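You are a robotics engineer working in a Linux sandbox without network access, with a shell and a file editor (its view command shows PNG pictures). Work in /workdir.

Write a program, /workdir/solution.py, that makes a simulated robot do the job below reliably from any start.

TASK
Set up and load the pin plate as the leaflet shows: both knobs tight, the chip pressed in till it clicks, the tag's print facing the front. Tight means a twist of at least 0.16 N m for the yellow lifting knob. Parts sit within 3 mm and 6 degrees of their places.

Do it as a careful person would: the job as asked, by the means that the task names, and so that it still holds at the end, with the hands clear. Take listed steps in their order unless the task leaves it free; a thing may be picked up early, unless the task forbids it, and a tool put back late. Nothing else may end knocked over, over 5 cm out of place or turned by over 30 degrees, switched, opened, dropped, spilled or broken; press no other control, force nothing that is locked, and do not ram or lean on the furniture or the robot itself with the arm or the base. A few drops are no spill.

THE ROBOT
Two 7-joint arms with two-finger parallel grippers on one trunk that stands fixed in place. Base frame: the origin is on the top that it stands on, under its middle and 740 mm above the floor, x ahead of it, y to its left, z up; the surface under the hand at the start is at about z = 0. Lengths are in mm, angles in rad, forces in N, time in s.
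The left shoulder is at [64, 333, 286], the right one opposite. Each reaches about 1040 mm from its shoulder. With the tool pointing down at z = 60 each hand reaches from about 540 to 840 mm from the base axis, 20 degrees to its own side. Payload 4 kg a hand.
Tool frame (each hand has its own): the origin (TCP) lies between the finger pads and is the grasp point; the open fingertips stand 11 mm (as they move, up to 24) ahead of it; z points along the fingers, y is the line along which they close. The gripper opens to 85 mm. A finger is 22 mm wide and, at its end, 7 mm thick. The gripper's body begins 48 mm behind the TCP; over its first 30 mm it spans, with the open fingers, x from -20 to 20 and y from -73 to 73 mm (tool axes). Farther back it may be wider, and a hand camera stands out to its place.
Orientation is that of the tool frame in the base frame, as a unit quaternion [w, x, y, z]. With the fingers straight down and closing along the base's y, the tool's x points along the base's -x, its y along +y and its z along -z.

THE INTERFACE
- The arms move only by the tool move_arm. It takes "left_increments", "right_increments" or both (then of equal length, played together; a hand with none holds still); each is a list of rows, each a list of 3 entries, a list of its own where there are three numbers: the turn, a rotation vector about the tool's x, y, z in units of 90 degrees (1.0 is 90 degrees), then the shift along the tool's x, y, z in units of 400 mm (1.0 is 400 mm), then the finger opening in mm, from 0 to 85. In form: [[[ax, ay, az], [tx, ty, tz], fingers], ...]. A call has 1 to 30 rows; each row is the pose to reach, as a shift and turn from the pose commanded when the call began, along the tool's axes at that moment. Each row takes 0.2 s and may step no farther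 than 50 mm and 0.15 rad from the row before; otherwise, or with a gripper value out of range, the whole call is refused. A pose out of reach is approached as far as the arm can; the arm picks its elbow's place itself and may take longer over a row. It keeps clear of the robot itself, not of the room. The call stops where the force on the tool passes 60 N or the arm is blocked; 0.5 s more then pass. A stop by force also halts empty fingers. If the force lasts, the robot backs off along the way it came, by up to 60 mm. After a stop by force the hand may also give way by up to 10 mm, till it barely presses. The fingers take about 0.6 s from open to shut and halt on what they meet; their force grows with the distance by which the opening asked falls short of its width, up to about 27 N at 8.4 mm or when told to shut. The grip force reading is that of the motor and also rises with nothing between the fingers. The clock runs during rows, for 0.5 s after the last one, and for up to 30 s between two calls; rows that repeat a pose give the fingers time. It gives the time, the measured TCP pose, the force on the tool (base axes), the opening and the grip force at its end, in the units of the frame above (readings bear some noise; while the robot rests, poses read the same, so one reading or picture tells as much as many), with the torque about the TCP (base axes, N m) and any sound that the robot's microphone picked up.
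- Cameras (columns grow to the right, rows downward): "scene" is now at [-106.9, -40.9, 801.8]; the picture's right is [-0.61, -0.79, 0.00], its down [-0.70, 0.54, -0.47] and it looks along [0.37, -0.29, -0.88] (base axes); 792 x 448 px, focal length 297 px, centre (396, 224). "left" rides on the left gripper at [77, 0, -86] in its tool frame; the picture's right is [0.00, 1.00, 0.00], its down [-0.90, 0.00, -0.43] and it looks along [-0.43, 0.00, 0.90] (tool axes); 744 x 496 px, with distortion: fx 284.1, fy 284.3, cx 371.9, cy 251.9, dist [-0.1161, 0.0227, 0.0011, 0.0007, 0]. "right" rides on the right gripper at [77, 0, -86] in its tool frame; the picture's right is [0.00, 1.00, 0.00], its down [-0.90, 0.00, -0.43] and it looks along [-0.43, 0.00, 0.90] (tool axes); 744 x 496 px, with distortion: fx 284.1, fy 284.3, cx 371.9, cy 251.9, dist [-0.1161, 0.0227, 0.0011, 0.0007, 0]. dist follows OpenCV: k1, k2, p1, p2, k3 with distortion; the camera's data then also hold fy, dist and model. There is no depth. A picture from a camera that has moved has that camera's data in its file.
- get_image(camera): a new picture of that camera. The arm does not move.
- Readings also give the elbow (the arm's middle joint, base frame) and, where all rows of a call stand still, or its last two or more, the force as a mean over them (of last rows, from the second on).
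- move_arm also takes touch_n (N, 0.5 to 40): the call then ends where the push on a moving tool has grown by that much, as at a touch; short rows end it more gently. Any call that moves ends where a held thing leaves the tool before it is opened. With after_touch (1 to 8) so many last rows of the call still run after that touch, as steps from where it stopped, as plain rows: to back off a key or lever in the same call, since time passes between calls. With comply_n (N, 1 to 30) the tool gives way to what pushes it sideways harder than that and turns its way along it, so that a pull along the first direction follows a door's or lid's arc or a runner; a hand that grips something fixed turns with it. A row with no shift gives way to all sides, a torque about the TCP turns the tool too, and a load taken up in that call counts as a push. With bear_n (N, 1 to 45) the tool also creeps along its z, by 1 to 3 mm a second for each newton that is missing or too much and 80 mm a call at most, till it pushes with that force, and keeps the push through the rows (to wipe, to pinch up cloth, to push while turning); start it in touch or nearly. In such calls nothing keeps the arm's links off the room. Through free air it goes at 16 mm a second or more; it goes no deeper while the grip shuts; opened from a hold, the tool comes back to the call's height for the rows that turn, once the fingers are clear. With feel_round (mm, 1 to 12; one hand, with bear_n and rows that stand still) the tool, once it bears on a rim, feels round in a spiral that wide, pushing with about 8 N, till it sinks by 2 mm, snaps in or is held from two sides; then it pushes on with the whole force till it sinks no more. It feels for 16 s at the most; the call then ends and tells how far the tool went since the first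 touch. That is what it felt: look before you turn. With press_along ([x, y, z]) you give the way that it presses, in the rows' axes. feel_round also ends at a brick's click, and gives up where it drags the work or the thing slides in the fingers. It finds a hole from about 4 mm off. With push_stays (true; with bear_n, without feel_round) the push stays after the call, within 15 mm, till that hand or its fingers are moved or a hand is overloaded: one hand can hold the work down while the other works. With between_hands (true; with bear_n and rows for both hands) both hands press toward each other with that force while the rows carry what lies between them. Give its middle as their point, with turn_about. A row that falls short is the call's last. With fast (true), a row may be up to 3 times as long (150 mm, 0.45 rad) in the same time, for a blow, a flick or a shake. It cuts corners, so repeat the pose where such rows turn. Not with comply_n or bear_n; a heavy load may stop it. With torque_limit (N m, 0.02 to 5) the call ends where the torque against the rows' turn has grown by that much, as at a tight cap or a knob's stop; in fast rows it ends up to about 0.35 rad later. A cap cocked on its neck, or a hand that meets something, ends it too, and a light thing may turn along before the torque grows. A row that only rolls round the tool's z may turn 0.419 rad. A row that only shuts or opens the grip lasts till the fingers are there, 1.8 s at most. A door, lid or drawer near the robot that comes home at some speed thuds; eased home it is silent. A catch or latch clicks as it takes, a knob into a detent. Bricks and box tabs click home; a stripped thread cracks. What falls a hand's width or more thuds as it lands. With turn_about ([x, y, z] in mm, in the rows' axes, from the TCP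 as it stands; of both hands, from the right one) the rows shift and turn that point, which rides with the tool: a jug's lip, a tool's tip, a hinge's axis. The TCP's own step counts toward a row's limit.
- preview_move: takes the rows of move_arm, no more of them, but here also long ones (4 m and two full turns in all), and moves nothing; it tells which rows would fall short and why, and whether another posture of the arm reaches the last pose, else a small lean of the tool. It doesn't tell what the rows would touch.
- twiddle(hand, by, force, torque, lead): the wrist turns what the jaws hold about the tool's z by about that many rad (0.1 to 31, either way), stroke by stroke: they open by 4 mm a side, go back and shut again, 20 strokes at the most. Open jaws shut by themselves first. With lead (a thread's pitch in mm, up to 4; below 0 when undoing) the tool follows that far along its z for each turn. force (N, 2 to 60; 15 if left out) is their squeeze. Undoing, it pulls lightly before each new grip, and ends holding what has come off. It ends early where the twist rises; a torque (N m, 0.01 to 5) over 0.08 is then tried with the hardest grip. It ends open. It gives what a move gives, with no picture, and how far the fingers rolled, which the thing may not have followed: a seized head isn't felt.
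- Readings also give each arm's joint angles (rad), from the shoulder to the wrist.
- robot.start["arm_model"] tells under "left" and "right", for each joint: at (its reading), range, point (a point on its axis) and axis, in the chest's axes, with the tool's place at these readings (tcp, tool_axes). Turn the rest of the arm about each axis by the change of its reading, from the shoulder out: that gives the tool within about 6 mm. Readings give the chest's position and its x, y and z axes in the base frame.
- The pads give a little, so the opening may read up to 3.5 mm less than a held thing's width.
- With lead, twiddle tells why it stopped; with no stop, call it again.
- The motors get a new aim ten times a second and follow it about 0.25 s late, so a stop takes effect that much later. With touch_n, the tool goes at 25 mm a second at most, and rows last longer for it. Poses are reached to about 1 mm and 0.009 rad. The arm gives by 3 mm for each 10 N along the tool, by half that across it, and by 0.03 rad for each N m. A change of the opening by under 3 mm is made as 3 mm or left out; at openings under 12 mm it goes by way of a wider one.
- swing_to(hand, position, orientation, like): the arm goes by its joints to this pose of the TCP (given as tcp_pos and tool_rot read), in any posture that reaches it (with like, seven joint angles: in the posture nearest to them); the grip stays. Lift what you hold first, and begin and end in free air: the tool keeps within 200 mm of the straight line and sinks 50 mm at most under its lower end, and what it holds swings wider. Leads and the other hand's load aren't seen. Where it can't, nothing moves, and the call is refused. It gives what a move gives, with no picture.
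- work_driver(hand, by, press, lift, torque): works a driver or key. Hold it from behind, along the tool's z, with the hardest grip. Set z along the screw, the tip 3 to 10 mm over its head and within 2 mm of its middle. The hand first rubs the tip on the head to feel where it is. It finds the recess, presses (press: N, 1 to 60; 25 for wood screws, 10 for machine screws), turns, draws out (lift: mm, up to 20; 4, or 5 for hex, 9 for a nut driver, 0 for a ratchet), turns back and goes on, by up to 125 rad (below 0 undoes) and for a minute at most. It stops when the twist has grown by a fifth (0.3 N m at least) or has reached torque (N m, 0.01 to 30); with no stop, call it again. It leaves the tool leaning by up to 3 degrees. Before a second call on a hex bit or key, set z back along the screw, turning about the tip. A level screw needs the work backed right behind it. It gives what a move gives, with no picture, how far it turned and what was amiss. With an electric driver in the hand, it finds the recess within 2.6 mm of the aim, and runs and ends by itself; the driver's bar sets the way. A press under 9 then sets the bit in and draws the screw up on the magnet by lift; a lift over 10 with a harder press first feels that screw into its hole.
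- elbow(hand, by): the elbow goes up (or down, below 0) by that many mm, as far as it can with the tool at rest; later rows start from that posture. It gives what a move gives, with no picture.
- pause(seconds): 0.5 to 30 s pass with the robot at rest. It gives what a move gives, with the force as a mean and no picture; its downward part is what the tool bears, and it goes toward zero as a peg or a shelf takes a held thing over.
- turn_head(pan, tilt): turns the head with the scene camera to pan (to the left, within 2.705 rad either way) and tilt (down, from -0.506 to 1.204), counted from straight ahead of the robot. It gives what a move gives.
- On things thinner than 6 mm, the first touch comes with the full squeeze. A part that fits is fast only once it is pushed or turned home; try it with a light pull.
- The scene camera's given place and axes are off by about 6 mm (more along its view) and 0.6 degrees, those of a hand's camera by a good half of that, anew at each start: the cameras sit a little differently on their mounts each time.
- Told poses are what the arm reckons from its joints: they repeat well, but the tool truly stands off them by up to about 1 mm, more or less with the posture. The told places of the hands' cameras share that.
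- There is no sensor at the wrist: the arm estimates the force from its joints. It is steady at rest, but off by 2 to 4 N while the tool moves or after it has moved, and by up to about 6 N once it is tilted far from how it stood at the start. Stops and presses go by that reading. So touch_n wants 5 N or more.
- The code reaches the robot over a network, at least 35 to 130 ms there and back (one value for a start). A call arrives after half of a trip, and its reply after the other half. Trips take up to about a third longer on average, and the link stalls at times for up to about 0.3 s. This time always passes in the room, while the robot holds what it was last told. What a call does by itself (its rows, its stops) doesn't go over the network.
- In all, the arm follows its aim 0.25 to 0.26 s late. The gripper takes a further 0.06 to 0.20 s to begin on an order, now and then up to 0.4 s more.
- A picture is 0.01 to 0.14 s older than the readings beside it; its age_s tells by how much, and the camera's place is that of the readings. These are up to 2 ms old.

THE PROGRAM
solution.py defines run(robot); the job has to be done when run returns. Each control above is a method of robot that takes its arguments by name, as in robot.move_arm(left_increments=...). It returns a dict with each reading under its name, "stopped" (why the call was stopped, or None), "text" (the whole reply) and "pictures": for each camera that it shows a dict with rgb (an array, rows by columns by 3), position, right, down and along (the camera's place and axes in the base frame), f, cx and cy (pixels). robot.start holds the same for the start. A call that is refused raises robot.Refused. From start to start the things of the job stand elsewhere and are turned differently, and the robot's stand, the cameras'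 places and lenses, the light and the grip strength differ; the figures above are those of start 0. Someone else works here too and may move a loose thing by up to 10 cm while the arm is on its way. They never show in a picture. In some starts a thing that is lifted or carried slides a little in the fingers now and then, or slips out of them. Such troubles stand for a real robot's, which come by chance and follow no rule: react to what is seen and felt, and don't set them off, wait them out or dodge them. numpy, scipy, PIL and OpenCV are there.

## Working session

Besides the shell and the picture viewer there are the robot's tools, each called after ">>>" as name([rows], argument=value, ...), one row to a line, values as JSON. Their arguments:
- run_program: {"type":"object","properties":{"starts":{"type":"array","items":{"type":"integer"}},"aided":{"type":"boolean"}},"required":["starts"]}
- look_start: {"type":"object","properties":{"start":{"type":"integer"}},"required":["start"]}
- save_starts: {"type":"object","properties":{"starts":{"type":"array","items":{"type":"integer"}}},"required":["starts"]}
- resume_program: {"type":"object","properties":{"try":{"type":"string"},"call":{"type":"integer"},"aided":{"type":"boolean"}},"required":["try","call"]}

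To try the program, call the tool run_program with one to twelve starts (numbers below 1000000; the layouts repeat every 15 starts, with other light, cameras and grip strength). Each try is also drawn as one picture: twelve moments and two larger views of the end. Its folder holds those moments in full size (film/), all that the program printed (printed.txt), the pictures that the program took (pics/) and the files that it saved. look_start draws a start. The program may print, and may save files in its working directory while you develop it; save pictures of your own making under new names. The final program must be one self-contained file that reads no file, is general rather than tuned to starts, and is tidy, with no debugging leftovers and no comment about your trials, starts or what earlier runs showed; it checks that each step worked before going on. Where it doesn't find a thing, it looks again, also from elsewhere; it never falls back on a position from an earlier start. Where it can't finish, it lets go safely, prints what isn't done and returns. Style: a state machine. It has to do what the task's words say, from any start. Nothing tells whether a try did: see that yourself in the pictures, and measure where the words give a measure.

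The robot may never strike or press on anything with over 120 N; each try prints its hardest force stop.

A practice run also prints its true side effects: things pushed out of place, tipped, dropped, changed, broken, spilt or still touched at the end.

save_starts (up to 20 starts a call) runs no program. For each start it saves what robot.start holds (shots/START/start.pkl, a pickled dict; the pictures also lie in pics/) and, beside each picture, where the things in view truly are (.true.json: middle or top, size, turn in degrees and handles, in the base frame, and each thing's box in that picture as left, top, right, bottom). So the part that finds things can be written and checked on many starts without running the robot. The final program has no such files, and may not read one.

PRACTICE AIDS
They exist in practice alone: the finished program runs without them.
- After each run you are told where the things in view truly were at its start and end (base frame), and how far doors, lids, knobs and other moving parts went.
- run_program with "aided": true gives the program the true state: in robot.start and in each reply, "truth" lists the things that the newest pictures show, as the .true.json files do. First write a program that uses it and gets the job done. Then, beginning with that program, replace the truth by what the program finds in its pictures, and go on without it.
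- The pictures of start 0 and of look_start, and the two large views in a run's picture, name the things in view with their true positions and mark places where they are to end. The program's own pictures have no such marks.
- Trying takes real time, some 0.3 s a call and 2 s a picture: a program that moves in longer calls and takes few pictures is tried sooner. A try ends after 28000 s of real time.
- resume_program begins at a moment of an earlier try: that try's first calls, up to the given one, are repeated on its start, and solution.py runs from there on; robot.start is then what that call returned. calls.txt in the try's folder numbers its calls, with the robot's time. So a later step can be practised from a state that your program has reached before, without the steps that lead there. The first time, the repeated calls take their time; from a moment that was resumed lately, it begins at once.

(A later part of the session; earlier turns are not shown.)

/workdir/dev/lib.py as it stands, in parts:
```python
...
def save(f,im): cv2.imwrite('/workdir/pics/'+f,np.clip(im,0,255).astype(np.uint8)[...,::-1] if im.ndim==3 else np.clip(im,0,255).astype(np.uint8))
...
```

View /workdir/pics/z142.png

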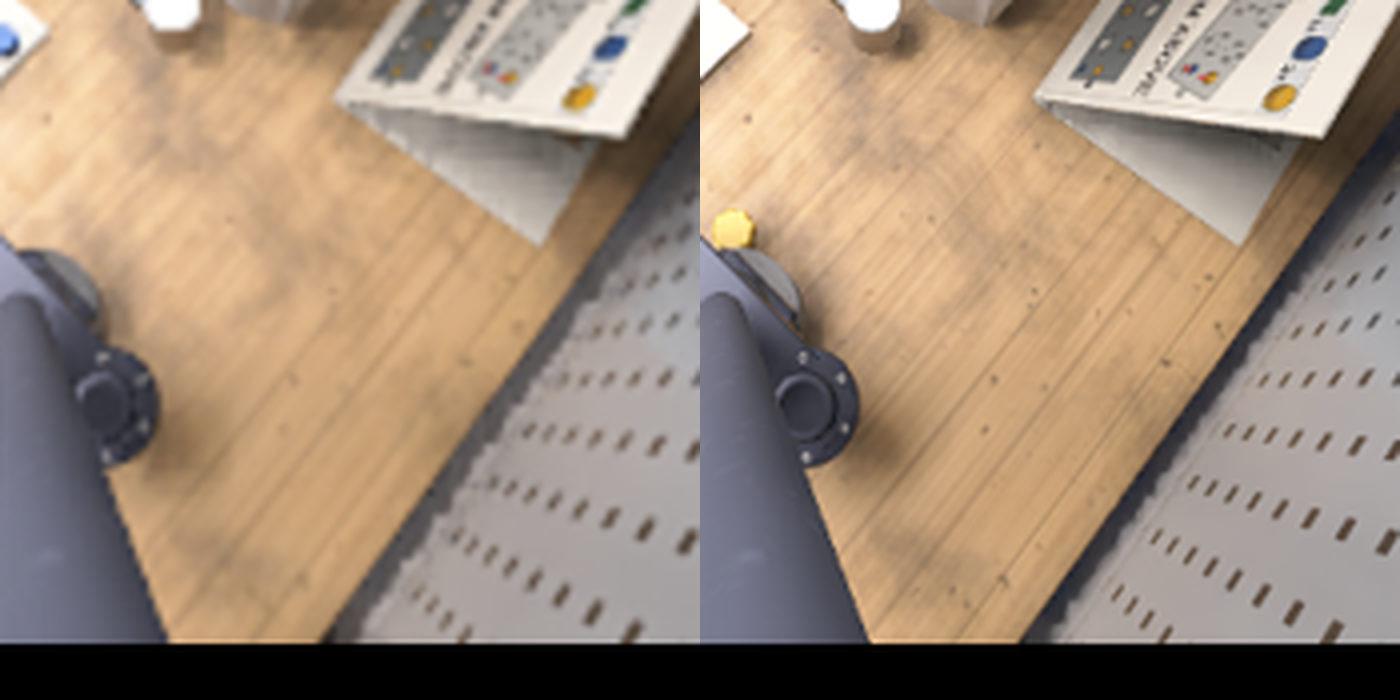

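```bash
cd /workdir && cat src/20_plan.py src/25_grasp.py src/46_bench.py
```

```text
# ---------------------------------------------------------------- planning

# The robot keeps its hands this far from each arm's column, and reckons with a bulge at the back of the wrist.
COLUMN_RADIUS = 61.0
LINK_RADIUS = 60.0
# The elbow's housing stands out to both sides of the links.
ELBOW_RADIUS = 76.0
WRIST_BULGE = np.array([(-47.0, 0, -145, 20)])
# Close to the right arm's base there is work that needs the elbow fully bent.
LEAST_SLACK = vec(0.04, 0.04, 0.04, 0.0, 0.04, 0.04, 0.04)
# A load is carried low and over the bench: the TCP stays between these corners.
CARRY_SPACE = vec(-110, -860, 0), vec(385, 170, 210)
STYLES = np.array([(swivel, s2, s6) for swivel in np.radians([-50, -32, -16, 0, 16, 32, 50])
                   for s2 in (1, -1) for s6 in (1, -1)])


class Planner:
    """Chooses postures and clear joint paths for one arm, in a given state of the room."""

    def __init__(self, arm, columns, fixtures, things, travel_height):
        self.arm, self.columns, self.fixtures, self.things, self.travel_height = arm, columns, fixtures, things, travel_height
        self.random = np.random.default_rng(0)

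    def hand_gap(self, pos, axes, balls):
        balls = np.r_[balls, WRIST_BULGE]
        middles = carry(balls, pos, axes)
        return np.minimum(self.things.gap(middles, balls[:, 3]), self.columns.gap(middles, balls[:, 3]))

    def fits(self, pos, axes, balls):
        """Whether the hand touches nothing at these poses."""
        return (self.hand_gap(pos, axes, balls) > 0.5) & (self.fixtures.gap(carry(balls, pos, axes), balls[:, 3]) > 0.3)

    def solid(self, points):
        return np.min([each.gap(points[..., None, :], 0.0) for each in (self.columns, self.fixtures, self.things)], 0) < 0

    def link_gap(self, q):
        middles, radii = self.arm.balls(q)
        joints, axes = self.arm.forward(q)
        gap = np.minimum(self.things.gap(middles, radii), self.fixtures.gap(middles, radii))
        gap = np.minimum(gap, self.columns.gap(middles[..., 7:, :], radii[7:]))
        rough = np.array([(0, 0, -20, 45), (0, 45, -75, 30), (0, -45, -75, 30), (83, 0, -103, 26), (62, 0, -160, 45)])
        own = segment_gap(carry(rough, joints[..., 7, :], axes), joints[..., 1:2, :], joints[..., 3:4, :])
        return np.minimum(gap, (own - rough[:, 3] - LINK_RADIUS).min(-1))

    def elbow_gap(self, q):
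        return self.things.gap(self.arm.forward(q)[0][..., 3:4, :], ELBOW_RADIUS)

    def postures(self, pos, axes, balls, rise=0.0, roll=0.0):
        """Ways to hold the tool at any of the poses given, to `roll` it there, and to lift it straight
        up by `rise`. Gives each way's cost, the index of its pose, and its posture at the top."""
        heights = np.linspace(0, rise, 3 if rise else 1)
        gaps = [self.hand_gap(pos + h * UP, axes, balls) for h in np.linspace(0, rise, 6 if rise else 1)]
        gaps += [self.hand_gap(pos, axes @ about(2, angle), balls) - 5 for angle in np.linspace(0, roll, 13 if roll else 0)]
        gap = np.min(gaps, 0)
        free = (gap > 0.5) & self.fits(pos, axes, balls)
        pose, style = (grid.ravel() for grid in np.meshgrid(np.flatnonzero(free), np.arange(len(STYLES))))
        cost = 0.12 * np.maximum(12 - gap[pose], 0) + 0.5 * np.abs(STYLES[style, 0]) + 0.2 * (STYLES[style, 2] < 0)
        q = below = np.zeros((0, 7))
        for h in heights:
            if not len(pose):
                return cost, pose, q[:0]
            q, good = self.arm.inverse(pos[pose] + h * UP, axes[pose], STYLES[style])
            slack = np.minimum(self.arm.slack(q), self.arm.slack(self.arm.rolled(q, roll)))
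            good &= (slack > LEAST_SLACK).all(-1) & (q[:, 3] > 0.25) & (np.abs(q[:, 2]) < 1.9) & (np.abs(q[:, 5]) > 0.12)
            if h:
                good &= np.abs(q - below).max(-1) < 0.7
            pose, style, cost, q, slack = pose[good], style[good], cost[good], q[good], slack[good]
            links = self.link_gap(q)
            strain = (np.interp(slack, (0, 0.05, 0.3), (4, 0.75, 0)).sum(-1) + 3 * np.maximum(0.45 - np.abs(q[:, 5]), 0)
                      + 2 * np.maximum(0.7 - q[:, 3], 0) + 0.03 * np.maximum(30 - links, 0))
            good = links > 3
            pose, style, cost, q = pose[good], style[good], (cost + strain / len(heights))[good], q[good]
            below = q
        # The elbow drifts on the way down, which ends a little under the pose.
        elbow = self.elbow_gap(q)
        near = elbow < 2 * rise
        elbow[near] = np.minimum(elbow[near], self.elbow_gap(self.arm.lowered(q[near], rise + 8)))
        good = elbow > 8
        return (cost + 0.05 * np.maximum(40 - elbow, 0))[good], pose[good], q[good]

    def _room(self, q, balls, loaded):
        joints, axes = self.arm.forward(q)
        pos = joints[..., 7, :]
        height = (carry(balls, pos, axes)[..., 2] - balls[:, 3]).min(-1)
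        inside = np.minimum(pos - CARRY_SPACE[0], CARRY_SPACE[1] - pos).min(-1) + (0 if loaded else 1e3)
        gaps = self.hand_gap(pos, axes, balls), self.link_gap(q), self.elbow_gap(q)
        return np.stack([*gaps, height - self.travel_height + 12, inside + 12], -1)

    def path(self, start, goal, balls, loaded):
        """Postures to pass through, so that each straight joint move between them is clear, or None.
        Branches of clear moves grow from both ends till two of them meet."""
        ends = self._room(np.array([start, goal]), balls, loaded)

        def clear(a, b):
            q = np.linspace(a, b, int(np.abs(b - a).max() / 0.06) + 3)
            need = np.full((len(q), ends.shape[1]), 12.0)
            for end, room in zip((start, goal), ends):
                need = np.minimum(need, room - 2 + 25 * np.abs(q - end).max(-1)[:, None])
            return (self._room(q, balls, loaded) >= need).all()

        if clear(start, goal):
            return [goal]
        low, high = self.arm.limits[:, 0] + 0.1, self.arm.limits[:, 1] - 0.1
        trees, ways = ([[start]], [[goal]]), []
        for attempt in range(3000):
            own, other = trees[attempt % 2], trees[1 - attempt % 2]
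            stray = self.random.normal(0, min(0.15 + attempt / 200, 0.9), 7) * vec(1, 0.7, 0.7, 0.9, 0.8, 0.8, 0.6)
            aim = np.clip(start + self.random.uniform(-0.1, 1.1) * (goal - start) + stray, low, high)
            branch = min(own, key=lambda branch: norm(branch[-1] - aim))
            via = branch[-1] + (aim - branch[-1]) * self.random.uniform(0.3, 1)
            if self._room(via[None], balls, loaded).min() < 16 or not clear(branch[-1], via):
                continue
            own.append(branch + [via])
            facing = min(other, key=lambda branch: norm(branch[-1] - via))
            if clear(via, facing[-1]):
                way = own[-1] + facing[::-1]
                ways.append(shortened(way if own is trees[0] else way[::-1], clear))
            if ways and len(ways) + attempt / 100 > 6:
                return min(ways, key=lambda way: (norm(np.diff(way, axis=0)) + 0.3).sum())[1:]
        return None


def shortened(way, clear):
    """A list of postures without those that a clear move can skip."""
    if len(way) < 3:
        return way
    farthest = next((i for i in range(len(way) - 1, 1, -1) if clear(way[0], way[i])), 1)
    return way[:1] + shortened(way[farthest:], clear)


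def travel_cost(a, b):
    change = np.abs(a - b)
    return 0.35 * change.max(-1) + 0.08 * change.sum(-1)


# ------------------------------------------------------------------ grasps

PAD_HALF_WIDTH, PAD_LENGTH = 11.0, 37.0
HEADINGS = np.radians(np.arange(0, 360, 15))


@dataclass
class Grasp:
    """A part as it sits in the jaws (in the tool frame), the width that they take
    it by, and how far that is from the firmest hold."""
    part: Part
    width: float
    shy: float = 0.0

    def poses(self, part):
        """The tool poses, with level jaws and from above, that hold it where `part` is."""
        by_ends = abs(self.part.axis[1]) > 0.5
        spins = np.zeros(1) if part.kind is TAG else vec(0, np.pi) if by_ends or not part.on_end or part.leaning else HEADINGS
        axes = part.frame @ about(2, spins) @ self.part.frame.T
        axes = axes[(np.abs(axes[:, 2, 1]) < 0.3) & (axes[:, 2, 2] < -0.45)]
        return part.foot - axes @ self.part.foot, axes


def make_grasps(kind, frame, stands, cramped):
    """The firmest hold that has a part's axes at `frame` in the tool frame, some shallower ones and, if room is
    `cramped`, some off its middle. In each of the `stands` (part, ground) the fingertips stay above the ground."""
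    width = vec(2 * kind.radius, TAG_WIDTH if kind is TAG else 2 * kind.radius, kind.length)[np.abs(frame[1]).argmax()]
    tip = fingertip(width)
    # A tag that lies flat offers only its thin edges, so the fingertips go right down for it.
    flat = kind is TAG and any(part.lying for part, _ in stands)

    def firmness(feet):
        line = feet[:, None, :] + np.arange(kind.body[0], kind.body[1] + 0.5)[:, None] * frame[:, 2]
        inside = np.minimum(PAD_HALF_WIDTH - np.abs(line[..., 0]), PAD_LENGTH / 2 - np.abs(line[..., 2] - tip + PAD_LENGTH / 2))
        hold = np.clip(inside + 0.5 + 2.5 * flat, 0, 3.5).sum(-1) + 0.1 * np.maximum(inside, 0).sum(-1)
        return (hold + 0.01 * line[..., 2].mean(-1)) * (line[..., 2].min(-1) >= -25)

    attitudes = [Grasp(Part(kind, np.zeros(3), frame), width).poses(part)[1] for part, _ in stands]
    if not all(len(axes) for axes in attitudes):
        return []
    feet = np.stack(np.meshgrid(np.arange(-60, 60.5), -frame[1, 2] * kind.length / 2, np.arange(-40, 85.5)), -1).reshape(-1, 3)
    for (part, ground), axes in zip(stands, attitudes):
        corners = vec((-PAD_HALF_WIDTH, 0, tip), (PAD_HALF_WIDTH, 0, tip)) - feet[:, None, :]
        feet = feet[(corners @ axes[0, 2]).min(-1) + part.foot[2] >= ground + (2.9 if part.on_end else 0.1 if flat else 1.2)]
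    if not len(feet):
        return []
    firmest = feet[firmness(feet).argmax()]
    grasps = []
    for aside, shy in itertools.product((0, -6, 6, -12, 12) if cramped else (0,), (0,) if flat else (0, 5, 10)):
        foot = feet[norm(feet - firmest - vec(aside, 0, shy)).argmin()]
        if firmness(foot[None])[0] >= 12 + 3 * shy and not any(norm(foot - other.part.foot) < 3 for other in grasps):
            grasps.append(Grasp(Part(kind, foot, frame), width, norm(foot - firmest)))
    return grasps


# ------------------------------------------------ the bench and the leaflet

MAP_STEP = 2.0
LEAFLET_LEAN, LEAFLET_LENGTH = np.radians(27), 320.0


def wooden(red, blue, light):
    return (np.abs(red) < 0.09) & (np.abs(blue) < 0.14) & (light > -0.8)


def leaflet_box(edge, yaw, half_width):
    """The leaflet as a box that leans back from the middle of its lower edge."""
    axes = about(2, yaw) @ about(1, -LEAFLET_LEAN)
    return edge + axes @ vec(-70, 0, LEAFLET_LENGTH / 2), (70, half_width, LEAFLET_LENGTH / 2), axes


class Bench:
    """A map of the bench top: where a part may be, where it is bare, and where the leaflet stands."""

    def __init__(self, views, plate, columns):
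        self.points = grid(*WORK_AREA, MAP_STEP, plate.origin[2])
        wood = share(views, plate, self.points, wooden)
        top = np.zeros(wood.shape, np.uint8)
        solid = cv2.erode((wood > 0.4).astype(np.uint8), np.ones((3, 3), np.uint8))
        cv2.fillConvexPoly(top, cv2.convexHull(cv2.findNonZero(solid)), 1)
        self.open = top > 0
        for column in columns:
            self.open &= norm(self.points[..., :2] - column[:2]) > 48
        self.leaflet = self._find_leaflet(wood > 0.15)
        if self.leaflet:
            edge, yaw, half_width = self.leaflet
            local = (self.points - edge) @ about(2, yaw)
            self.open &= (local[..., 0] > 0) | (np.abs(local[..., 1]) > half_width)
        bare = np.pad((wood > 0.4) & self.open & (plate.floor(self.points) == plate.origin[2]), 1).astype(np.uint8)
        self.room = MAP_STEP * cv2.distanceTransform(cv2.medianBlur(bare, 5) * np.pad(top, 1), cv2.DIST_L2, 5)[1:-1, 1:-1]

    def _find_leaflet(self, wood):
        """The longest straight border with wood before it and none behind: its middle, yaw and half length."""
        middle = self.points[0, wood.shape[1] // 2]
        best = 200.0, None
        for yaw in np.radians(np.arange(-20, 20.5, 0.5)):
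            strip = middle + grid((0, -600), (220, 600), MAP_STEP, 0.0) @ about(2, yaw).T
            cells = np.moveaxis((strip[..., :2] - WORK_AREA[0]) / MAP_STEP, -1, 0)
            seen = map_coordinates(wood.astype(np.float32), cells, order=1, cval=1.0)
            border = (seen[4:] - seen[:-4]) * (cells[0, :-4] > 0)
            row = border.sum(-1).argmax()
            if MAP_STEP * border[row].sum() > best[0]:
                runs, _ = label(cv2.blur(seen[max(row - 3, 0)][None], (5, 1))[0] < 0.5)
                along = strip[row + 2, runs == np.bincount(runs, border[row] * (runs > 0)).argmax()]
                best = MAP_STEP * border[row].sum(), (along.mean(0), yaw, norm(along[-1] - along[0]) / 2 + 8)
        return best[1]

    def bare_spots(self, parts):
        """Roomy places, well apart, to set a part down on."""
        room = self.room.copy()
        for part in parts:
            room = np.minimum(room, norm(self.points[..., :2] - part.middle[:2]) - part.kind.length / 2).astype(np.float32)
        spots = []
        while room.max() > 38:
            i, j = np.unravel_index(room.argmax(), room.shape)
            cv2.circle(room, (int(j), int(i)), int(70 / MAP_STEP), 0, -1)
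            spots.append(self.points[i, j])
        return spots
```

```bash
cd /workdir && python3 - <<'E'
from PIL import Image
fs=['626_right','630_right','633_right','636_right','647_left','653_left']
W=Image.new('RGB',(744*2,496*3))
for i,f in enumerate(fs): W.paste(Image.open('runs/047_start142/pics/%s.png'%f),(744*(i%2),496*(i//2)))
W.save('pics/z142b.png')
E
cat src/44_parts.py
```

```text
# ----------------------------------------- finding parts by their outlines

# How well an outline has to agree for a part to have stayed where it was put, to be seen, and to be certain.
STAYED, SEEN, CERTAIN = 0.21, 0.33, 0.42
LEGIBLE = 0.75
COLOURS = {
    PIN: lambda red, blue, light: light < -0.55,
    TAG: lambda red, blue, light: (red < -0.28) & (blue < 0.18),
    CHIP: lambda red, blue, light: (blue > 0.47) & (light > -0.9),
    KNOB: lambda red, blue, light: (blue < -0.3) & (blue < -0.5 - 1.8 * red),
    BRASS: lambda red, blue, light: (blue < -0.2) & (blue > -0.65 - 1.8 * red),
    ALUMINIUM: lambda red, blue, light: (red < -0.1) & (blue > 0.15) & (blue < 0.45) & (light > -0.6),
}


def in_sight(points, eye, parts, margin):
    """Whether the line from each point to `eye` misses all the parts by a margin."""
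    line = points + np.multiply.outer(np.arange(0, 140, 5), unit(eye - points))
    hidden = np.zeros(points.shape[:-1], bool)
    for part in parts:
        hidden |= part.contains(line, margin).any(0)
    return ~hidden


def outline(part, eye, plate):
    """The ends (n, 2, 3) of short pieces of the part's edges, as far as they are in sight from `eye`."""
    kind = part.kind
    if kind is TAG:
        corners = np.array(list(itertools.product((-1, 1), (-1, 1), (0, 1)))) * (kind.radius, TAG_WIDTH / 2, kind.length)
        lines = [(a, b) for a, b in itertools.combinations(corners, 2) if (a != b).sum() == 1]
        chains = []
    else:
        x, y, _ = (eye - part.foot) @ part.frame
        aside = np.arccos(min(kind.radius / max(np.hypot(x, y), 1e-6), 1))
        lines = [(r * out + z * UP, next_r * out + next_z * UP)
                 for out in level(np.arctan2(y, x) + vec(-aside, aside))
                 for (z, r), (next_z, next_r) in zip(kind.profile, kind.profile[1:]) if next_z > z]
        chains = [r * level(np.linspace(0, 2 * np.pi, 25)) + z * UP for z, r in kind.profile]
    chains += [np.linspace(a, b, int(norm(b - a) / 3) + 2) for a, b in lines]
    ends = part.foot + np.concatenate([np.stack([chain[:-1], chain[1:]], 1) for chain in chains]) @ part.frame.T
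    middles = ends.mean(1)
    sight = middles + unit(eye - middles) * vec(1.5, 3, 5, 8, 12, 18, 25, 35)[:, None, None]
    return ends[~part.contains(sight, -0.35).any(0) & ~plate.hides(middles, eye)]


def blanked(view, parts, plate):
    """A copy of the view in which these parts are blanked out."""
    cover = np.zeros_like(view.free)
    for part in parts:
        pixels = view.project(outline(part, view.origin, plate)).reshape(-1, 2)
        if len(pixels) and unit(part.middle - view.origin) @ view.axes[:, 2] > 0.4:
            cv2.fillConvexPoly(cover, cv2.convexHull(pixels.round().astype(np.int32)), 1)
    rest = copy.copy(view)
    rest.free = view.free * (1 - cv2.dilate(cover, np.ones((5, 5), np.uint8)))
    rest.edges, rest.tints = view.edges * rest.free[..., None], view.tints
    return rest


def agreement(part, views, plate, motions=np.zeros((1, 6))):
    """How well (up to 1) the part's outline lies on edges in the views,
    after each small motion: a shift, and a turn about its middle."""
    total, weight = np.zeros(len(motions)), 30.0
    for view in views:
        u, v = view.project(part.middle)
        if not (0 < u < view.free.shape[1] and 0 < v < view.free.shape[0]):
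            continue
        ends = outline(part, view.origin, plate)
        if not len(ends):
            continue
        middles = ends.mean(1)
        pixels = view.project(middles)
        du, dv = (view.project(ends[:, 1]) - view.project(ends[:, 0])).T
        length = np.hypot(du, dv) + 1e-6
        flows = [*np.eye(3), *(np.cross(axis, middles - part.middle) for axis in np.eye(3))]
        slopes = np.stack([view.project(middles + 0.01 * flow) - pixels for flow in flows]) / 0.01
        edges = cv2.remap(view.edges, (pixels + np.tensordot(motions, slopes, 1)).astype(np.float32), None, cv2.INTER_LINEAR)
        total += edges[..., 0] @ ((dv ** 2 - du ** 2) / length) - edges[..., 1] @ (2 * du * dv / length)
        weight += length @ view.sample(middles[None])[1][0]
    return total / weight


def fit(part, views, plate, shifts, spin=np.zeros(3), passes=2):
    """Moves a part till its outline suits the views best: either way along each of the
    vectors `shifts`, and by the turn `spin`. Gives the part, and its agreement."""
    ways = np.array([(*shift, 0, 0, 0) for shift in shifts] + [(0, 0, 0, *spin)], float)
    step = min(1.3 * norm(view.origin - part.middle) / view.focal[0] for view in views)
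    for last in np.arange(passes) == 1:
        counts = np.ceil((norm(ways[:, :3]) + norm(ways[:, 3:]) * part.kind.length / 2) / step).astype(int)
        shares = itertools.product(*(np.arange(-count, count + 1) / max(count, 1) for count in counts))
        motions = np.array(list(shares)) @ ways
        scores = agreement(part, views, plate, motions)
        weights = np.maximum(scores - scores.max() + 0.08 * last + 1e-9, 0)
        part = part.moved(*np.average(motions, 0, weights).reshape(2, 3))
        ways, step = 2.5 * ways / np.maximum(counts, 2.5)[:, None], step / 2.5
    return part, scores.max()


def fit_resting(part, views, plate, reach, passes=2):
    """Fits a part that may slide and turn on the top that it rests on."""
    round_from_above = part.kind is not TAG and part.on_end and not part.leaning
    return fit(part, views, plate, reach * np.eye(3)[:2], UP * (0.0 if round_from_above else 0.13), passes)


def fit_free(part, views, plate, spreads=(6, 6, 4, 3, 2, 1.5, 1, 0.5)):
    """Fits a part that may be askew in any way, by random motions of these sizes in turn."""
    kind, random = part.kind, np.random.default_rng(0)
    for spread in spreads:
        motions = random.normal(0, spread, (1000, 6)) * random.uniform(0, 1, (1000, 1)) * np.repeat((1, 2 / kind.length), 3)
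        scores = agreement(part, views, plate, motions)
        part = part.moved(*motions[scores.argmax()].reshape(2, 3))
    if kind is TAG:
        return part, scores.max()
    x, y, z = -part.axis if len(kind.profile) == 2 and part.axis[2] < 0 else part.axis
    tilt = np.arctan2(np.hypot(x, y), z)
    square = np.round(tilt / (np.pi / 2)) * np.pi / 2
    frame = about(2, np.arctan2(y, x)) @ about(1, square if abs(tilt - square) < 4 / kind.length else tilt)
    return centred(kind, part.middle, frame), scores.max()


def above_floor(part, plate):
    sunk = (PLATE_TOP - POCKET_FLOOR) * (norm(plate.local(part.middle) - POCKET) < CHIP.radius)
    return part.middle[2] > plate.floor(part.middle) - sunk + part.kind.radius - 2.5


def second_look(part, score, views, plate):
    """The part as it was fitted or, where that suits the views clearly better, askew."""
    if score > 0.5 and not part.lying and part.kind is not TAG:
        return part
    guesses = [part] + [part.moved(10 * UP, 0.45 * way) for way in level(HEADINGS[::6]) if part.lying]
    # The chip is so stubby that it fills much the same place however it has tumbled.
    guesses += [part.moved(3 * UP, 0.9 * way) for way in level(HEADINGS[::3]) if part.kind is CHIP]
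    askew, better = max((fit_free(guess, views, plate) for guess in guesses), key=lambda find: find[1])
    plausible = norm(askew.middle - part.middle) < max(0.35 * part.kind.length, 10) and above_floor(askew, plate)
    return askew if askew.tilt > 0.12 and plausible and better > max(score + 0.06, CERTAIN) else part


def resting(kind, lying):
    """The ways that a part can rest on a flat top: the height of its middle, and its frames."""
    ends = (0.0, np.pi) if len(kind.profile) > 2 else (0.0,)
    headings = np.arange(0, np.pi, np.pi / 12) if lying or kind is TAG else (0.0,)
    frames = [about(2, heading) @ about(1, end - lying * np.pi / 2) for heading in headings for end in ends]
    return kind.radius if lying else kind.length / 2, frames


def share(views, plate, points, colour, doubt=0.0):
    """Of the views that show each point, and `doubt` more, the share in which it has a colour."""
    votes, count = 0.0, doubt
    for view in views:
        tints, shown = view.sample(points, view.tints)
        shown &= ~plate.hides(points, view.origin)
        votes, count = votes + shown * colour(*np.moveaxis(tints, -1, 0)), count + shown
    return (votes / np.maximum(count, 2)).astype(np.float32)


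def seeds(kind, height, views, plate, bench):
    """Places where the middle of such a part may be at this height over the floor, the likeliest first."""
    points = bench.points + (plate.floor(bench.points) + height)[..., None] * UP
    votes = share(views, plate, points + max(height - 5, 0) * UP, COLOURS[kind])
    core = cv2.blur(votes, (max(int(kind.radius / MAP_STEP), 2),) * 2)
    rank = core + cv2.GaussianBlur(votes, (0, 0), 6 / MAP_STEP) - 0.5 * cv2.GaussianBlur(votes, (0, 0), 30 / MAP_STEP)
    rank[(core < 0.55) | ~bench.open] = 0
    while rank.max() > 0:
        i, j = np.unravel_index(rank.argmax(), rank.shape)
        cv2.circle(rank, (int(j), int(i)), int(13 / MAP_STEP), 0, -1)
        yield points[i, j]


def overlap(a, b):
    return a.contains(b.balls()[:, :3], 0.5 * b.kind.radius).any()


def best_pose(kind, spot, views, plate, postures):
    """The resting pose near a spot that suits the views best, and its agreement."""
    finds = []
    for height, frames in (resting(kind, lying) for lying in postures):
        middle = vec(*spot[:2], plate.floor(spot) + height)
        finds += [fit(centred(kind, middle, frame), views, plate, 9 * np.eye(3)[:2], passes=1)
                  for frame in frames]
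    return max(finds, key=lambda find: find[1])


def search(kind, count, views, plate, bench, known):
    """Up to `count` parts of a kind that rest on the bench, the plate or a rack, besides those known."""
    views, finds = [blanked(view, known, plate) for view in views], []
    for lying, most in ((False, 400), (True, 100)):
        for seed in itertools.islice(seeds(kind, resting(kind, lying)[0], views, plate, bench), most):
            certain = [part for part, score in finds if score > CERTAIN]
            if len(certain) >= count:
                break
            if any(part.contains(seed, 4) for part in known + certain):
                continue
            part, score = best_pose(kind, seed, views, plate, [lying])
            if score > 0.75 * SEEN and not any(overlap(other, part) for other in known + certain):
                finds.append(fit_resting(best_pose(kind, part.middle, views, plate, [False, True])[0], views, plate, 2))
    parts = []
    for part, score in sorted(finds, key=lambda find: -find[1]):
        if score > SEEN and len(parts) < count and not any(overlap(other, part) for other in known + parts):
            parts.append(second_look(part, score, views, plate))
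    return parts


def blobs(kind, views, plate, bench):
    """Places at any height where the views agree on a lump of the kind's colour, the likeliest first."""
    steps = vec(5, MAP_STEP, MAP_STEP)
    points = bench.points + np.arange(3, 100, steps[0])[:, None, None, None] * UP
    votes = np.stack([share(views, plate, layer, COLOURS[kind], 3) ** 3 for layer in points])
    votes *= bench.open & (points[..., 2] > plate.floor(bench.points))
    size = max(0.7 * kind.radius, 4)
    rank = gaussian_filter(votes, size / steps, mode="constant") - 2 * gaussian_filter(votes, 3 * size / steps, mode="constant")
    tops = (rank == maximum_filter(rank, 7)) & (rank > 0.02)
    return points[tops][np.argsort(-rank[tops])]


def search_askew(kind, views, plate, bench, known):
    """A part that leans on something or lies on top of other parts: a list of one, or of none."""
    views, finds = [blanked(view, known, plate) for view in views], []
    for spot in blobs(kind, views, plate, bench)[:6]:
        near = sorted(views, key=lambda view: norm(view.origin - spot))[:8]
        rough = [fit_free(centred(kind, spot, frame), near, plate, (8, 6, 4)) for frame in Rotation.random(60, 0).as_matrix()]
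        fine = [fit_free(part, views, plate) for part, _ in sorted(rough, key=lambda find: -find[1])[:4]]
        finds += [(part, score) for part, score in fine
                  if score > SEEN and above_floor(part, plate) and not any(overlap(other, part) for other in known)]
        if any(score > CERTAIN for _, score in finds):
            break
    return [part for part, _ in sorted(finds, key=lambda find: -find[1])[:1]]


def lettering(tag, views, plate):
    """How well (up to 1) the tag's front matches its two lines of white print, in the view that matches best."""
    y, z = np.meshgrid(np.arange(-20, 20.5), np.arange(4, 44.5))
    points = tag.foot + np.stack([np.full_like(y, TAG.radius), y, z], -1) @ tag.frame.T
    printed = (np.abs(z - 37) < 4.5) & (np.abs(y) < 19) | (np.abs(z - 25) < 4.5) & (np.abs(y) < 12)
    matches = [0.0]
    for view in views:
        tints, shown = view.sample(points, view.tints)
        shown &= ~plate.hides(points, view.origin)
        white, green = gaussian_filter(tints[..., 0] + tints[..., 2], 1.5), COLOURS[TAG](*np.moveaxis(tints, -1, 0))
        if unit(view.origin - tag.middle) @ tag.frame[:, 0] < 0.2 or shown.mean() < 0.65:
            continue
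        if green[shown & ~printed].mean() > 0.6 and white[shown & printed].mean() > white[shown & ~printed].mean() + 0.1:
            matches.append(np.corrcoef(white[shown], gaussian_filter(1.0 * printed, 1.5)[shown])[0, 1])
    return max(matches)


def read_tag(tag, views, plate):
    """The tag with its frame set by its print, as far as the views show that."""
    turns = [about(2, a) @ about(0, b) for a in (0, np.pi) for b in np.arange(4) * np.pi / 2]
    variants = [tag.moved(np.zeros(3), tag.frame @ turn_of(t)) for t in turns]
    scores = [lettering(variant, views, plate) for variant in variants]
    if max(scores) > LEGIBLE:
        return variants[np.argmax(scores)]
    return variants[4] if tag.frame[2, 0] > 0.8 else tag
```

View /workdir/pics/z142b.png

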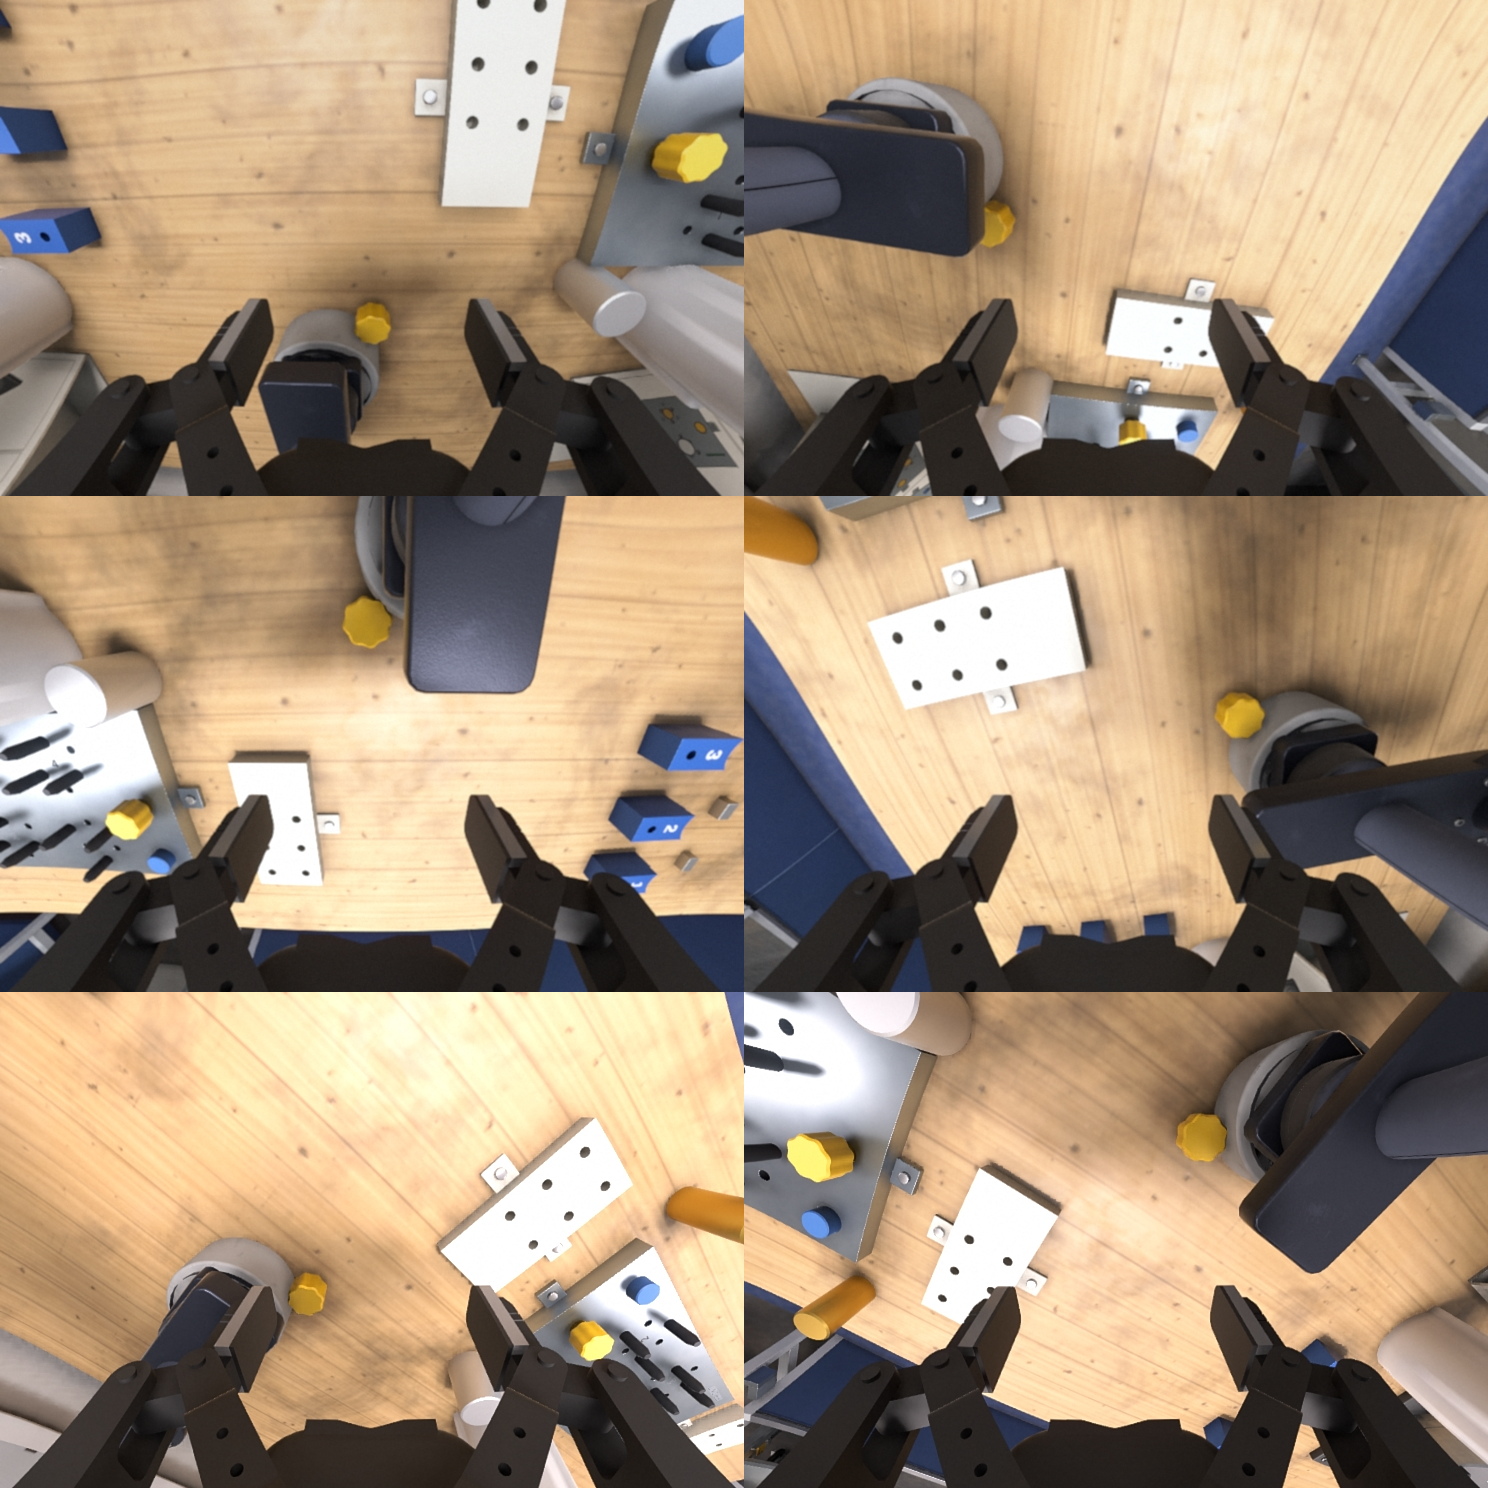

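```bash
cd /workdir && cat dev/rlib.py; cat dev/t90.py; cat /tmp/res.py; sed -n 545,556p runs/047_start142/calls.txt; cat src/30_hand.py
```

```text
exec(open('/workdir/dev/lib.py').read())
import re
BYNAME={k.name:k for k in KINDS}
NAMES={'nest pin':PIN,'green order tag':TAG,'blue data chip':CHIP,'yellow lifting knob':KNOB,'brass billet':BRASS,'aluminium billet':ALUMINIUM}
def surveys(run):
    """per survey: picture numbers, last call number"""
    out=[];on=False
    for l in open('/workdir/runs/%s/log.txt'%run):
        if l.startswith('SURVEY'): out.append([[],0]);on=True
        elif l[0]!=' ' : on=False
        elif on:
            m=re.match(r'\s+(\d+) t\d+ picture (\d+)',l)
            if m: out[-1][0].append(int(m[2]));out[-1][1]=int(m[1])
    return out
def load_job(run,call):
    """the job as of the last choose before that call"""
    st=pickle.load(open('/workdir/shots/0/start.pkl','rb'))
    J=Job(types.SimpleNamespace(start=st));c=J.cell
    fs=sorted(glob.glob('/workdir/runs/%s/state*.pkl'%run));prev=[f for f in fs if int(f[-8:-4])<call]
    s=pickle.load(open(prev[-1] if prev else fs[0],'rb'))
    c.plate=Plate(*s['plate']);c.mounts=s['mounts'];c.bench=Bench.__new__(Bench);c.bench.__dict__.update(s['bench'])
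    if prev:
        c.parts=[Part(BYNAME[k],f,m) for k,f,m in s['parts']];G=leaflet_goals(c.plate)
        for k,f,done,i in s['goals']:
            g=min(G,key=lambda g:norm(g.place.foot-f));g.done=done;g.part=None if i is None else c.parts[i];J.goals.append(g)
    def setq(h,q):
        p,a=h.arm.forward(q);c.readings[h.side+'_joint angles']=q;c.readings[h.side+'_tcp_pos']=p[7]
    for h in c.hands.values(): setq(h,c.parking[h.side]);h.swing=(lambda q,h=h:setq(h,q));h.grip=lambda o:0
    return J
def joints_at(run):
    Q={};out={}
    for l in open('/workdir/runs/%s/log.txt'%run):
        m=re.match(r'\s+\d+ t\d+ \w+ ([lr]) .* q \[([^\]]*)\]',l)
        if m: Q[{'l':'left','r':'right'}[m[1]]]=[float(x) for x in m[2].split()]
        m=re.match(r'\s+(\d+) t\d+ picture (\d+)',l)
        if m: out[int(m[2])]=dict(Q)
    return out
def load_views(run,ids,c):
    V=[];T={};JQ=joints_at(run)
    for i in ids:
        s,p,h,t=pickle.load(open('/workdir/runs/%s/p%03d.pkl'%(run,i),'rb'))
        V.append(c.anchor(mkview(p,h,s,c.mounts[s],JQ[i])))
        t=t or [];t=t['things'] if isinstance(t,dict) else t
        for o in t:
            if o['name'] in NAMES: T[(o['name'],*o['centre'])]=o
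    return V,list(T.values())
def crop(v,p,r,size):
    u=v.project(p);d=norm(p-v.origin);s=r*v.focal[0]/d
    M=np.float32([[2*s/size,0,u[0]-s],[0,2*s/size,u[1]-s]])
    return cv2.warpAffine(v.rgb,M,(size,size),flags=cv2.INTER_CUBIC|cv2.WARP_INVERSE_MAP)
# offline: whole job, elbow clearance
src=open('/workdir/dev/t40.py').read();exec(src[:src.index('def test')])
if os.environ.get('OLD'):
    Planner.elbow_gap=lambda self,q: np.full(np.shape(q)[:-1],999.)
def low(s): return min(s.hand.arm.forward(s.hand.arm.lowered(s.above[None],s.rise+8))[0][0,3,0],s.hand.arm.forward(s.above)[0][3,0])
def watch(c):
    W=[999.]
    for h in c.hands.values():
        def sw(q,h=h,f=h.swing): W[0]=min(W[0],h.arm.forward(np.linspace(h.joints,q,30))[0][:,3,0].min());f(q)
        h.swing=sw
    return W
if __name__=='__main__' and not os.environ.get('LIB'):
  for n in map(int,sys.argv[1:]):
    J=setup(n);c=J.cell;W=watch(c);seq=[];E=[];t0=time.process_time()
    for side in SIDES:
        h=c.hands[side];c.park(c.partner(h))
        for l in LOOKOUTS[side]:
            q=c.viewpoint(h,*l)
            if q is None: seq.append('NOVIEW')
            else: c.go(h,q,hand_balls(85))
    try:
        while not all(g.done for g in J.goals) and len(seq)<40:
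            J.checked_step=3;s=J.choose()
            if s==J.drag:
                d=J.move;p=d.part;c.drags.append(d);p.put(p.moved(d.shift));seq.append('drag');continue
            if s==J.tighten:
                g=J.goal;neck=vec(*g.place.foot[:2],g.ground+3);S=c.tip_stations(g.part,neck,2*KNOB.radius,2*KNOB.radius+12,roll=STROKE)
                if not S: raise Setback('no tighten')
                E.append(low(S[0]));g.done=True;g.part.put(g.place);continue
            t=J.move;c.arrive(t.pick,t.opening);c.go(t.pick.hand,t.place.above,np.r_[hand_balls(t.grasp.width),t.grasp.part.balls()],t.part)
            E+=[low(t.pick),low(t.place)]
            t.part.put(t.goal.entry)
            if t.goal.step: t.goal.part=t.part;t.goal.done=t.part.kind is not KNOB;c.tried=[]
            else: c.tried.append(t.goal.entry)
            seq.append(t.part.kind.name[0]+('' if t.goal.step else '~')+'%.0f'%t.cost)
    except Setback as e: seq.append('SETBACK '+str(e))
    print(n,' '.join(seq),'| elbow %.0f path %.0f'%(min(E),W[0]),'%.0fs'%(time.process_time()-t0),flush=True)

def run(robot):
    st = pickle.load(open('/workdir/shots/0/start.pkl', 'rb'))
    st.update(robot.pause(seconds=0.5))
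    try: robot.start = st
    except Exception: robot.start.update(st)
    J = Job(robot); J.fruitless = 1
    J.run()
545 1017.9 s get_image
546 1019.0 s move_arm
547 1019.1 s get_image
548 1020.0 s move_arm
549 1022.4 s move_arm
550 1023.9 s move_arm
551 1025.1 s move_arm
552 1026.3 s move_arm
553 1029.5 s swing_to
554 1033.2 s swing_to
555 1034.2 s move_arm
556 1035.6 s move_arm
# ------------------------------------------------------------------ motion

class Hand:
    """One arm of the robot, moved by absolute tool poses."""

    def __init__(self, robot, readings, side):
        self.robot, self.readings, self.side = robot, readings, side
        self.arm = Arm(robot.start, side)
        self.asked = min(self.opening, 85.0)
        self.aim = self.pos, self.axes
        self.heard = ""

    def _read(self, name):
        return self.readings[f"{self.side}_{name}"]

    @property
    def pos(self):
        return np.array(self._read("tcp_pos"), float)

    @property
    def axes(self):
        return Rotation.from_quat(np.roll(self._read("tool_rot"), -1)).as_matrix()

    @property
    def joints(self):
        return np.array(self._read("joint angles"), float)

    @property
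    def force(self):
        return np.array(self._read("contact_force"), float)

    @property
    def opening(self):
        return float(self._read("opening"))

    @property
    def twist(self):
        """The torque against turning clockwise, seen from above."""
        return float(self._read("ft_torque")[2])

    def call(self, control, **arguments):
        try:
            reply = getattr(self.robot, control)(**arguments)
        except self.robot.Refused as refusal:
            raise Setback(f"{control} was refused: {refusal}") from refusal
        self.readings.update(reply)
        self.heard += str(reply.get("heard", ""))
        return reply

    def rows(self, poses):
        pos, axes = self.aim
        return [[(turn_of(axes.T @ a) / (np.pi / 2)).tolist(), (axes.T @ (p - pos) / 400).tolist(), self.asked]
                for p, a in poses]

    def follow(self, poses, **options):
        """Passes through tool poses, one row each. Rows count from the pose last
        commanded, so `aim` has to keep step with that."""
        start = self.aim[0]
        reply = self.call("move_arm", **{f"{self.side}_increments": self.rows(poses)}, **options)
        self.aim = poses[-1]
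        if "row's line" in (reply["stopped"] or ""):
            way = unit(poses[-1][0] - start)
            self.aim = start + way * (way @ (self.pos - start)), poses[-1][1]
        elif reply["stopped"] or "bear_n" in options or "out of reach" in reply["text"]:
            self.aim = self.pos, self.axes
        return reply

    def line(self, pos=None, axes=None, step=30.0):
        """Poses on a straight way from the present aim; what is left out stays as it is."""
        start, frame = self.aim
        shift = np.zeros(3) if pos is None else pos - start
        spin = np.zeros(3) if axes is None else turn_of(axes @ frame.T)
        count = int(min(max(norm(shift) / step, norm(spin) / 0.12) + 1, 28))
        return [(start + share * shift, turn(share * spin) @ frame) for share in np.arange(1, count + 1) / count]

    def move(self, pos=None, axes=None, step=30.0):
        self._expect_no_stop(self.follow(self.line(pos, axes, step)))

    def touch(self, pos, axes=None, force=8.0):
        """Goes gently toward a pose. True if it met something on the way."""
        reply = self.follow(self.line(pos, axes, 4.0), touch_n=force)
        if "leant on" in reply["text"]:
            raise Setback(f"the {self.side} arm leant on something")
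        if "row's line" in (reply["stopped"] or ""):
            return True
        self._expect_no_stop(reply)
        return False

    def bear_down(self, force, rows, **options):
        """Presses straight down for some rows. Gives why the call stopped, if it did."""
        down = (self.aim[1].T @ -UP).tolist()
        return self.follow([self.aim] * rows, bear_n=force, press_along=down, **options)["stopped"]

    def push(self, most):
        """Presses straight down by small steps, giving way to the side, till something
        snaps or the force passes `most`. Then it eases off where it stands."""
        for _ in range(20):
            if "snap" in self.heard or self.force[2] > most:
                break
            self.move(self.aim[0] + 0.25 * self.force * (1, 1, 0) - 2 * UP)
        self.move(self.pos)

    def follows(self, *shifts):
        """How far the last of these shifts truly moves the hand. It then goes back the way it came."""
        start = self.pos
        for shift in shifts:
            before = self.pos
            self.move(start + shift, step=2)
        moved = norm(self.pos - before)
        self.move(start + shifts[0], step=2)
        self.move(start, step=2)
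        return moved

    def rolling(self, angle, sink=0.0):
        """Poses that roll an upright tool clockwise as seen from above, and lower it by `sink`."""
        pos, axes = self.aim
        shares = np.linspace(0, 1, int(abs(angle) / 0.4) + 2)[1:]
        return [(pos - share * sink * UP, axes @ about(2, share * angle)) for share in shares]

    def roll(self, angle, sink=0.0):
        self._expect_no_stop(self.follow(self.rolling(angle, sink)))

    def can_roll(self, angle):
        reply = self.robot.preview_move(**{f"{self.side}_increments": self.rows(self.rolling(angle))})
        return "every row is in reach" in reply["text"]

    def grip(self, opening):
        self.asked = float(np.clip(opening, 0, 85))
        self.follow([self.aim] * 2)

    def _expect_no_stop(self, reply):
        if reply["stopped"] or "out of reach" in reply["text"]:
            raise Setback(f"the {self.side} arm fell short: {reply['stopped'] or 'out of reach'}")

    def swing(self, q, splits=4):
        """Goes straight to a posture; in halves where the robot refuses the whole, or
        where the tool would swing so wide or so low that it would choose a way of its own."""
        way = self.arm.forward(np.linspace(self.joints, q, 21))[0][:, 7]
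        wide = segment_gap(way, way[0], way[-1]).max() > 110 or way[:, 2].min() < way[[0, -1], 2].min() - 25
        if (wide and splits) or not self._swung(q):
            if not splits:
                raise Setback(f"the {self.side} arm may not swing there")
            self.swing((self.joints + q) / 2, splits - 1)
            self.swing(q, splits - 1)

    def _swung(self, q):
        joints, axes = self.arm.forward(q)
        try:
            reply = self.call("swing_to", hand=self.side, position=joints[7].tolist(), like=q.tolist(),
                              orientation=np.roll(Rotation.from_matrix(axes).as_quat(), 1).tolist())
        except Setback:
            return False
        miss = np.inf if reply["stopped"] else norm(self.pos - joints[7])
        self.aim = (joints[7], axes) if miss < 3 else (self.pos, self.axes)
        if miss > 15:
            raise Setback(f"the {self.side} arm did not arrive: {reply['stopped']}")
        return True

    def balls(self):
        """Balls (x, y, z, radius) that cover the column, the arm and the hand as they stand."""
        column = [(*self.arm.shoulder[:2], z, 50) for z in range(110, 320, 30)]
        hand = hand_balls(self.opening)
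        return np.r_[column, np.c_[self.arm.balls(self.joints)], np.c_[carry(hand, self.pos, self.axes), hand[:, 3]]]

    def capsules(self, q):
        """The arm in a posture, as an obstacle for the other one."""
        p, axes = self.arm.forward(q)
        camera = p[7] + axes @ vec(70, 0, -130)
        return [(p[1], p[3], 70), (p[3], p[5], LINK_RADIUS), (p[5], p[6], 65), (p[6], p[7], 90), (camera, camera, 65)]
```

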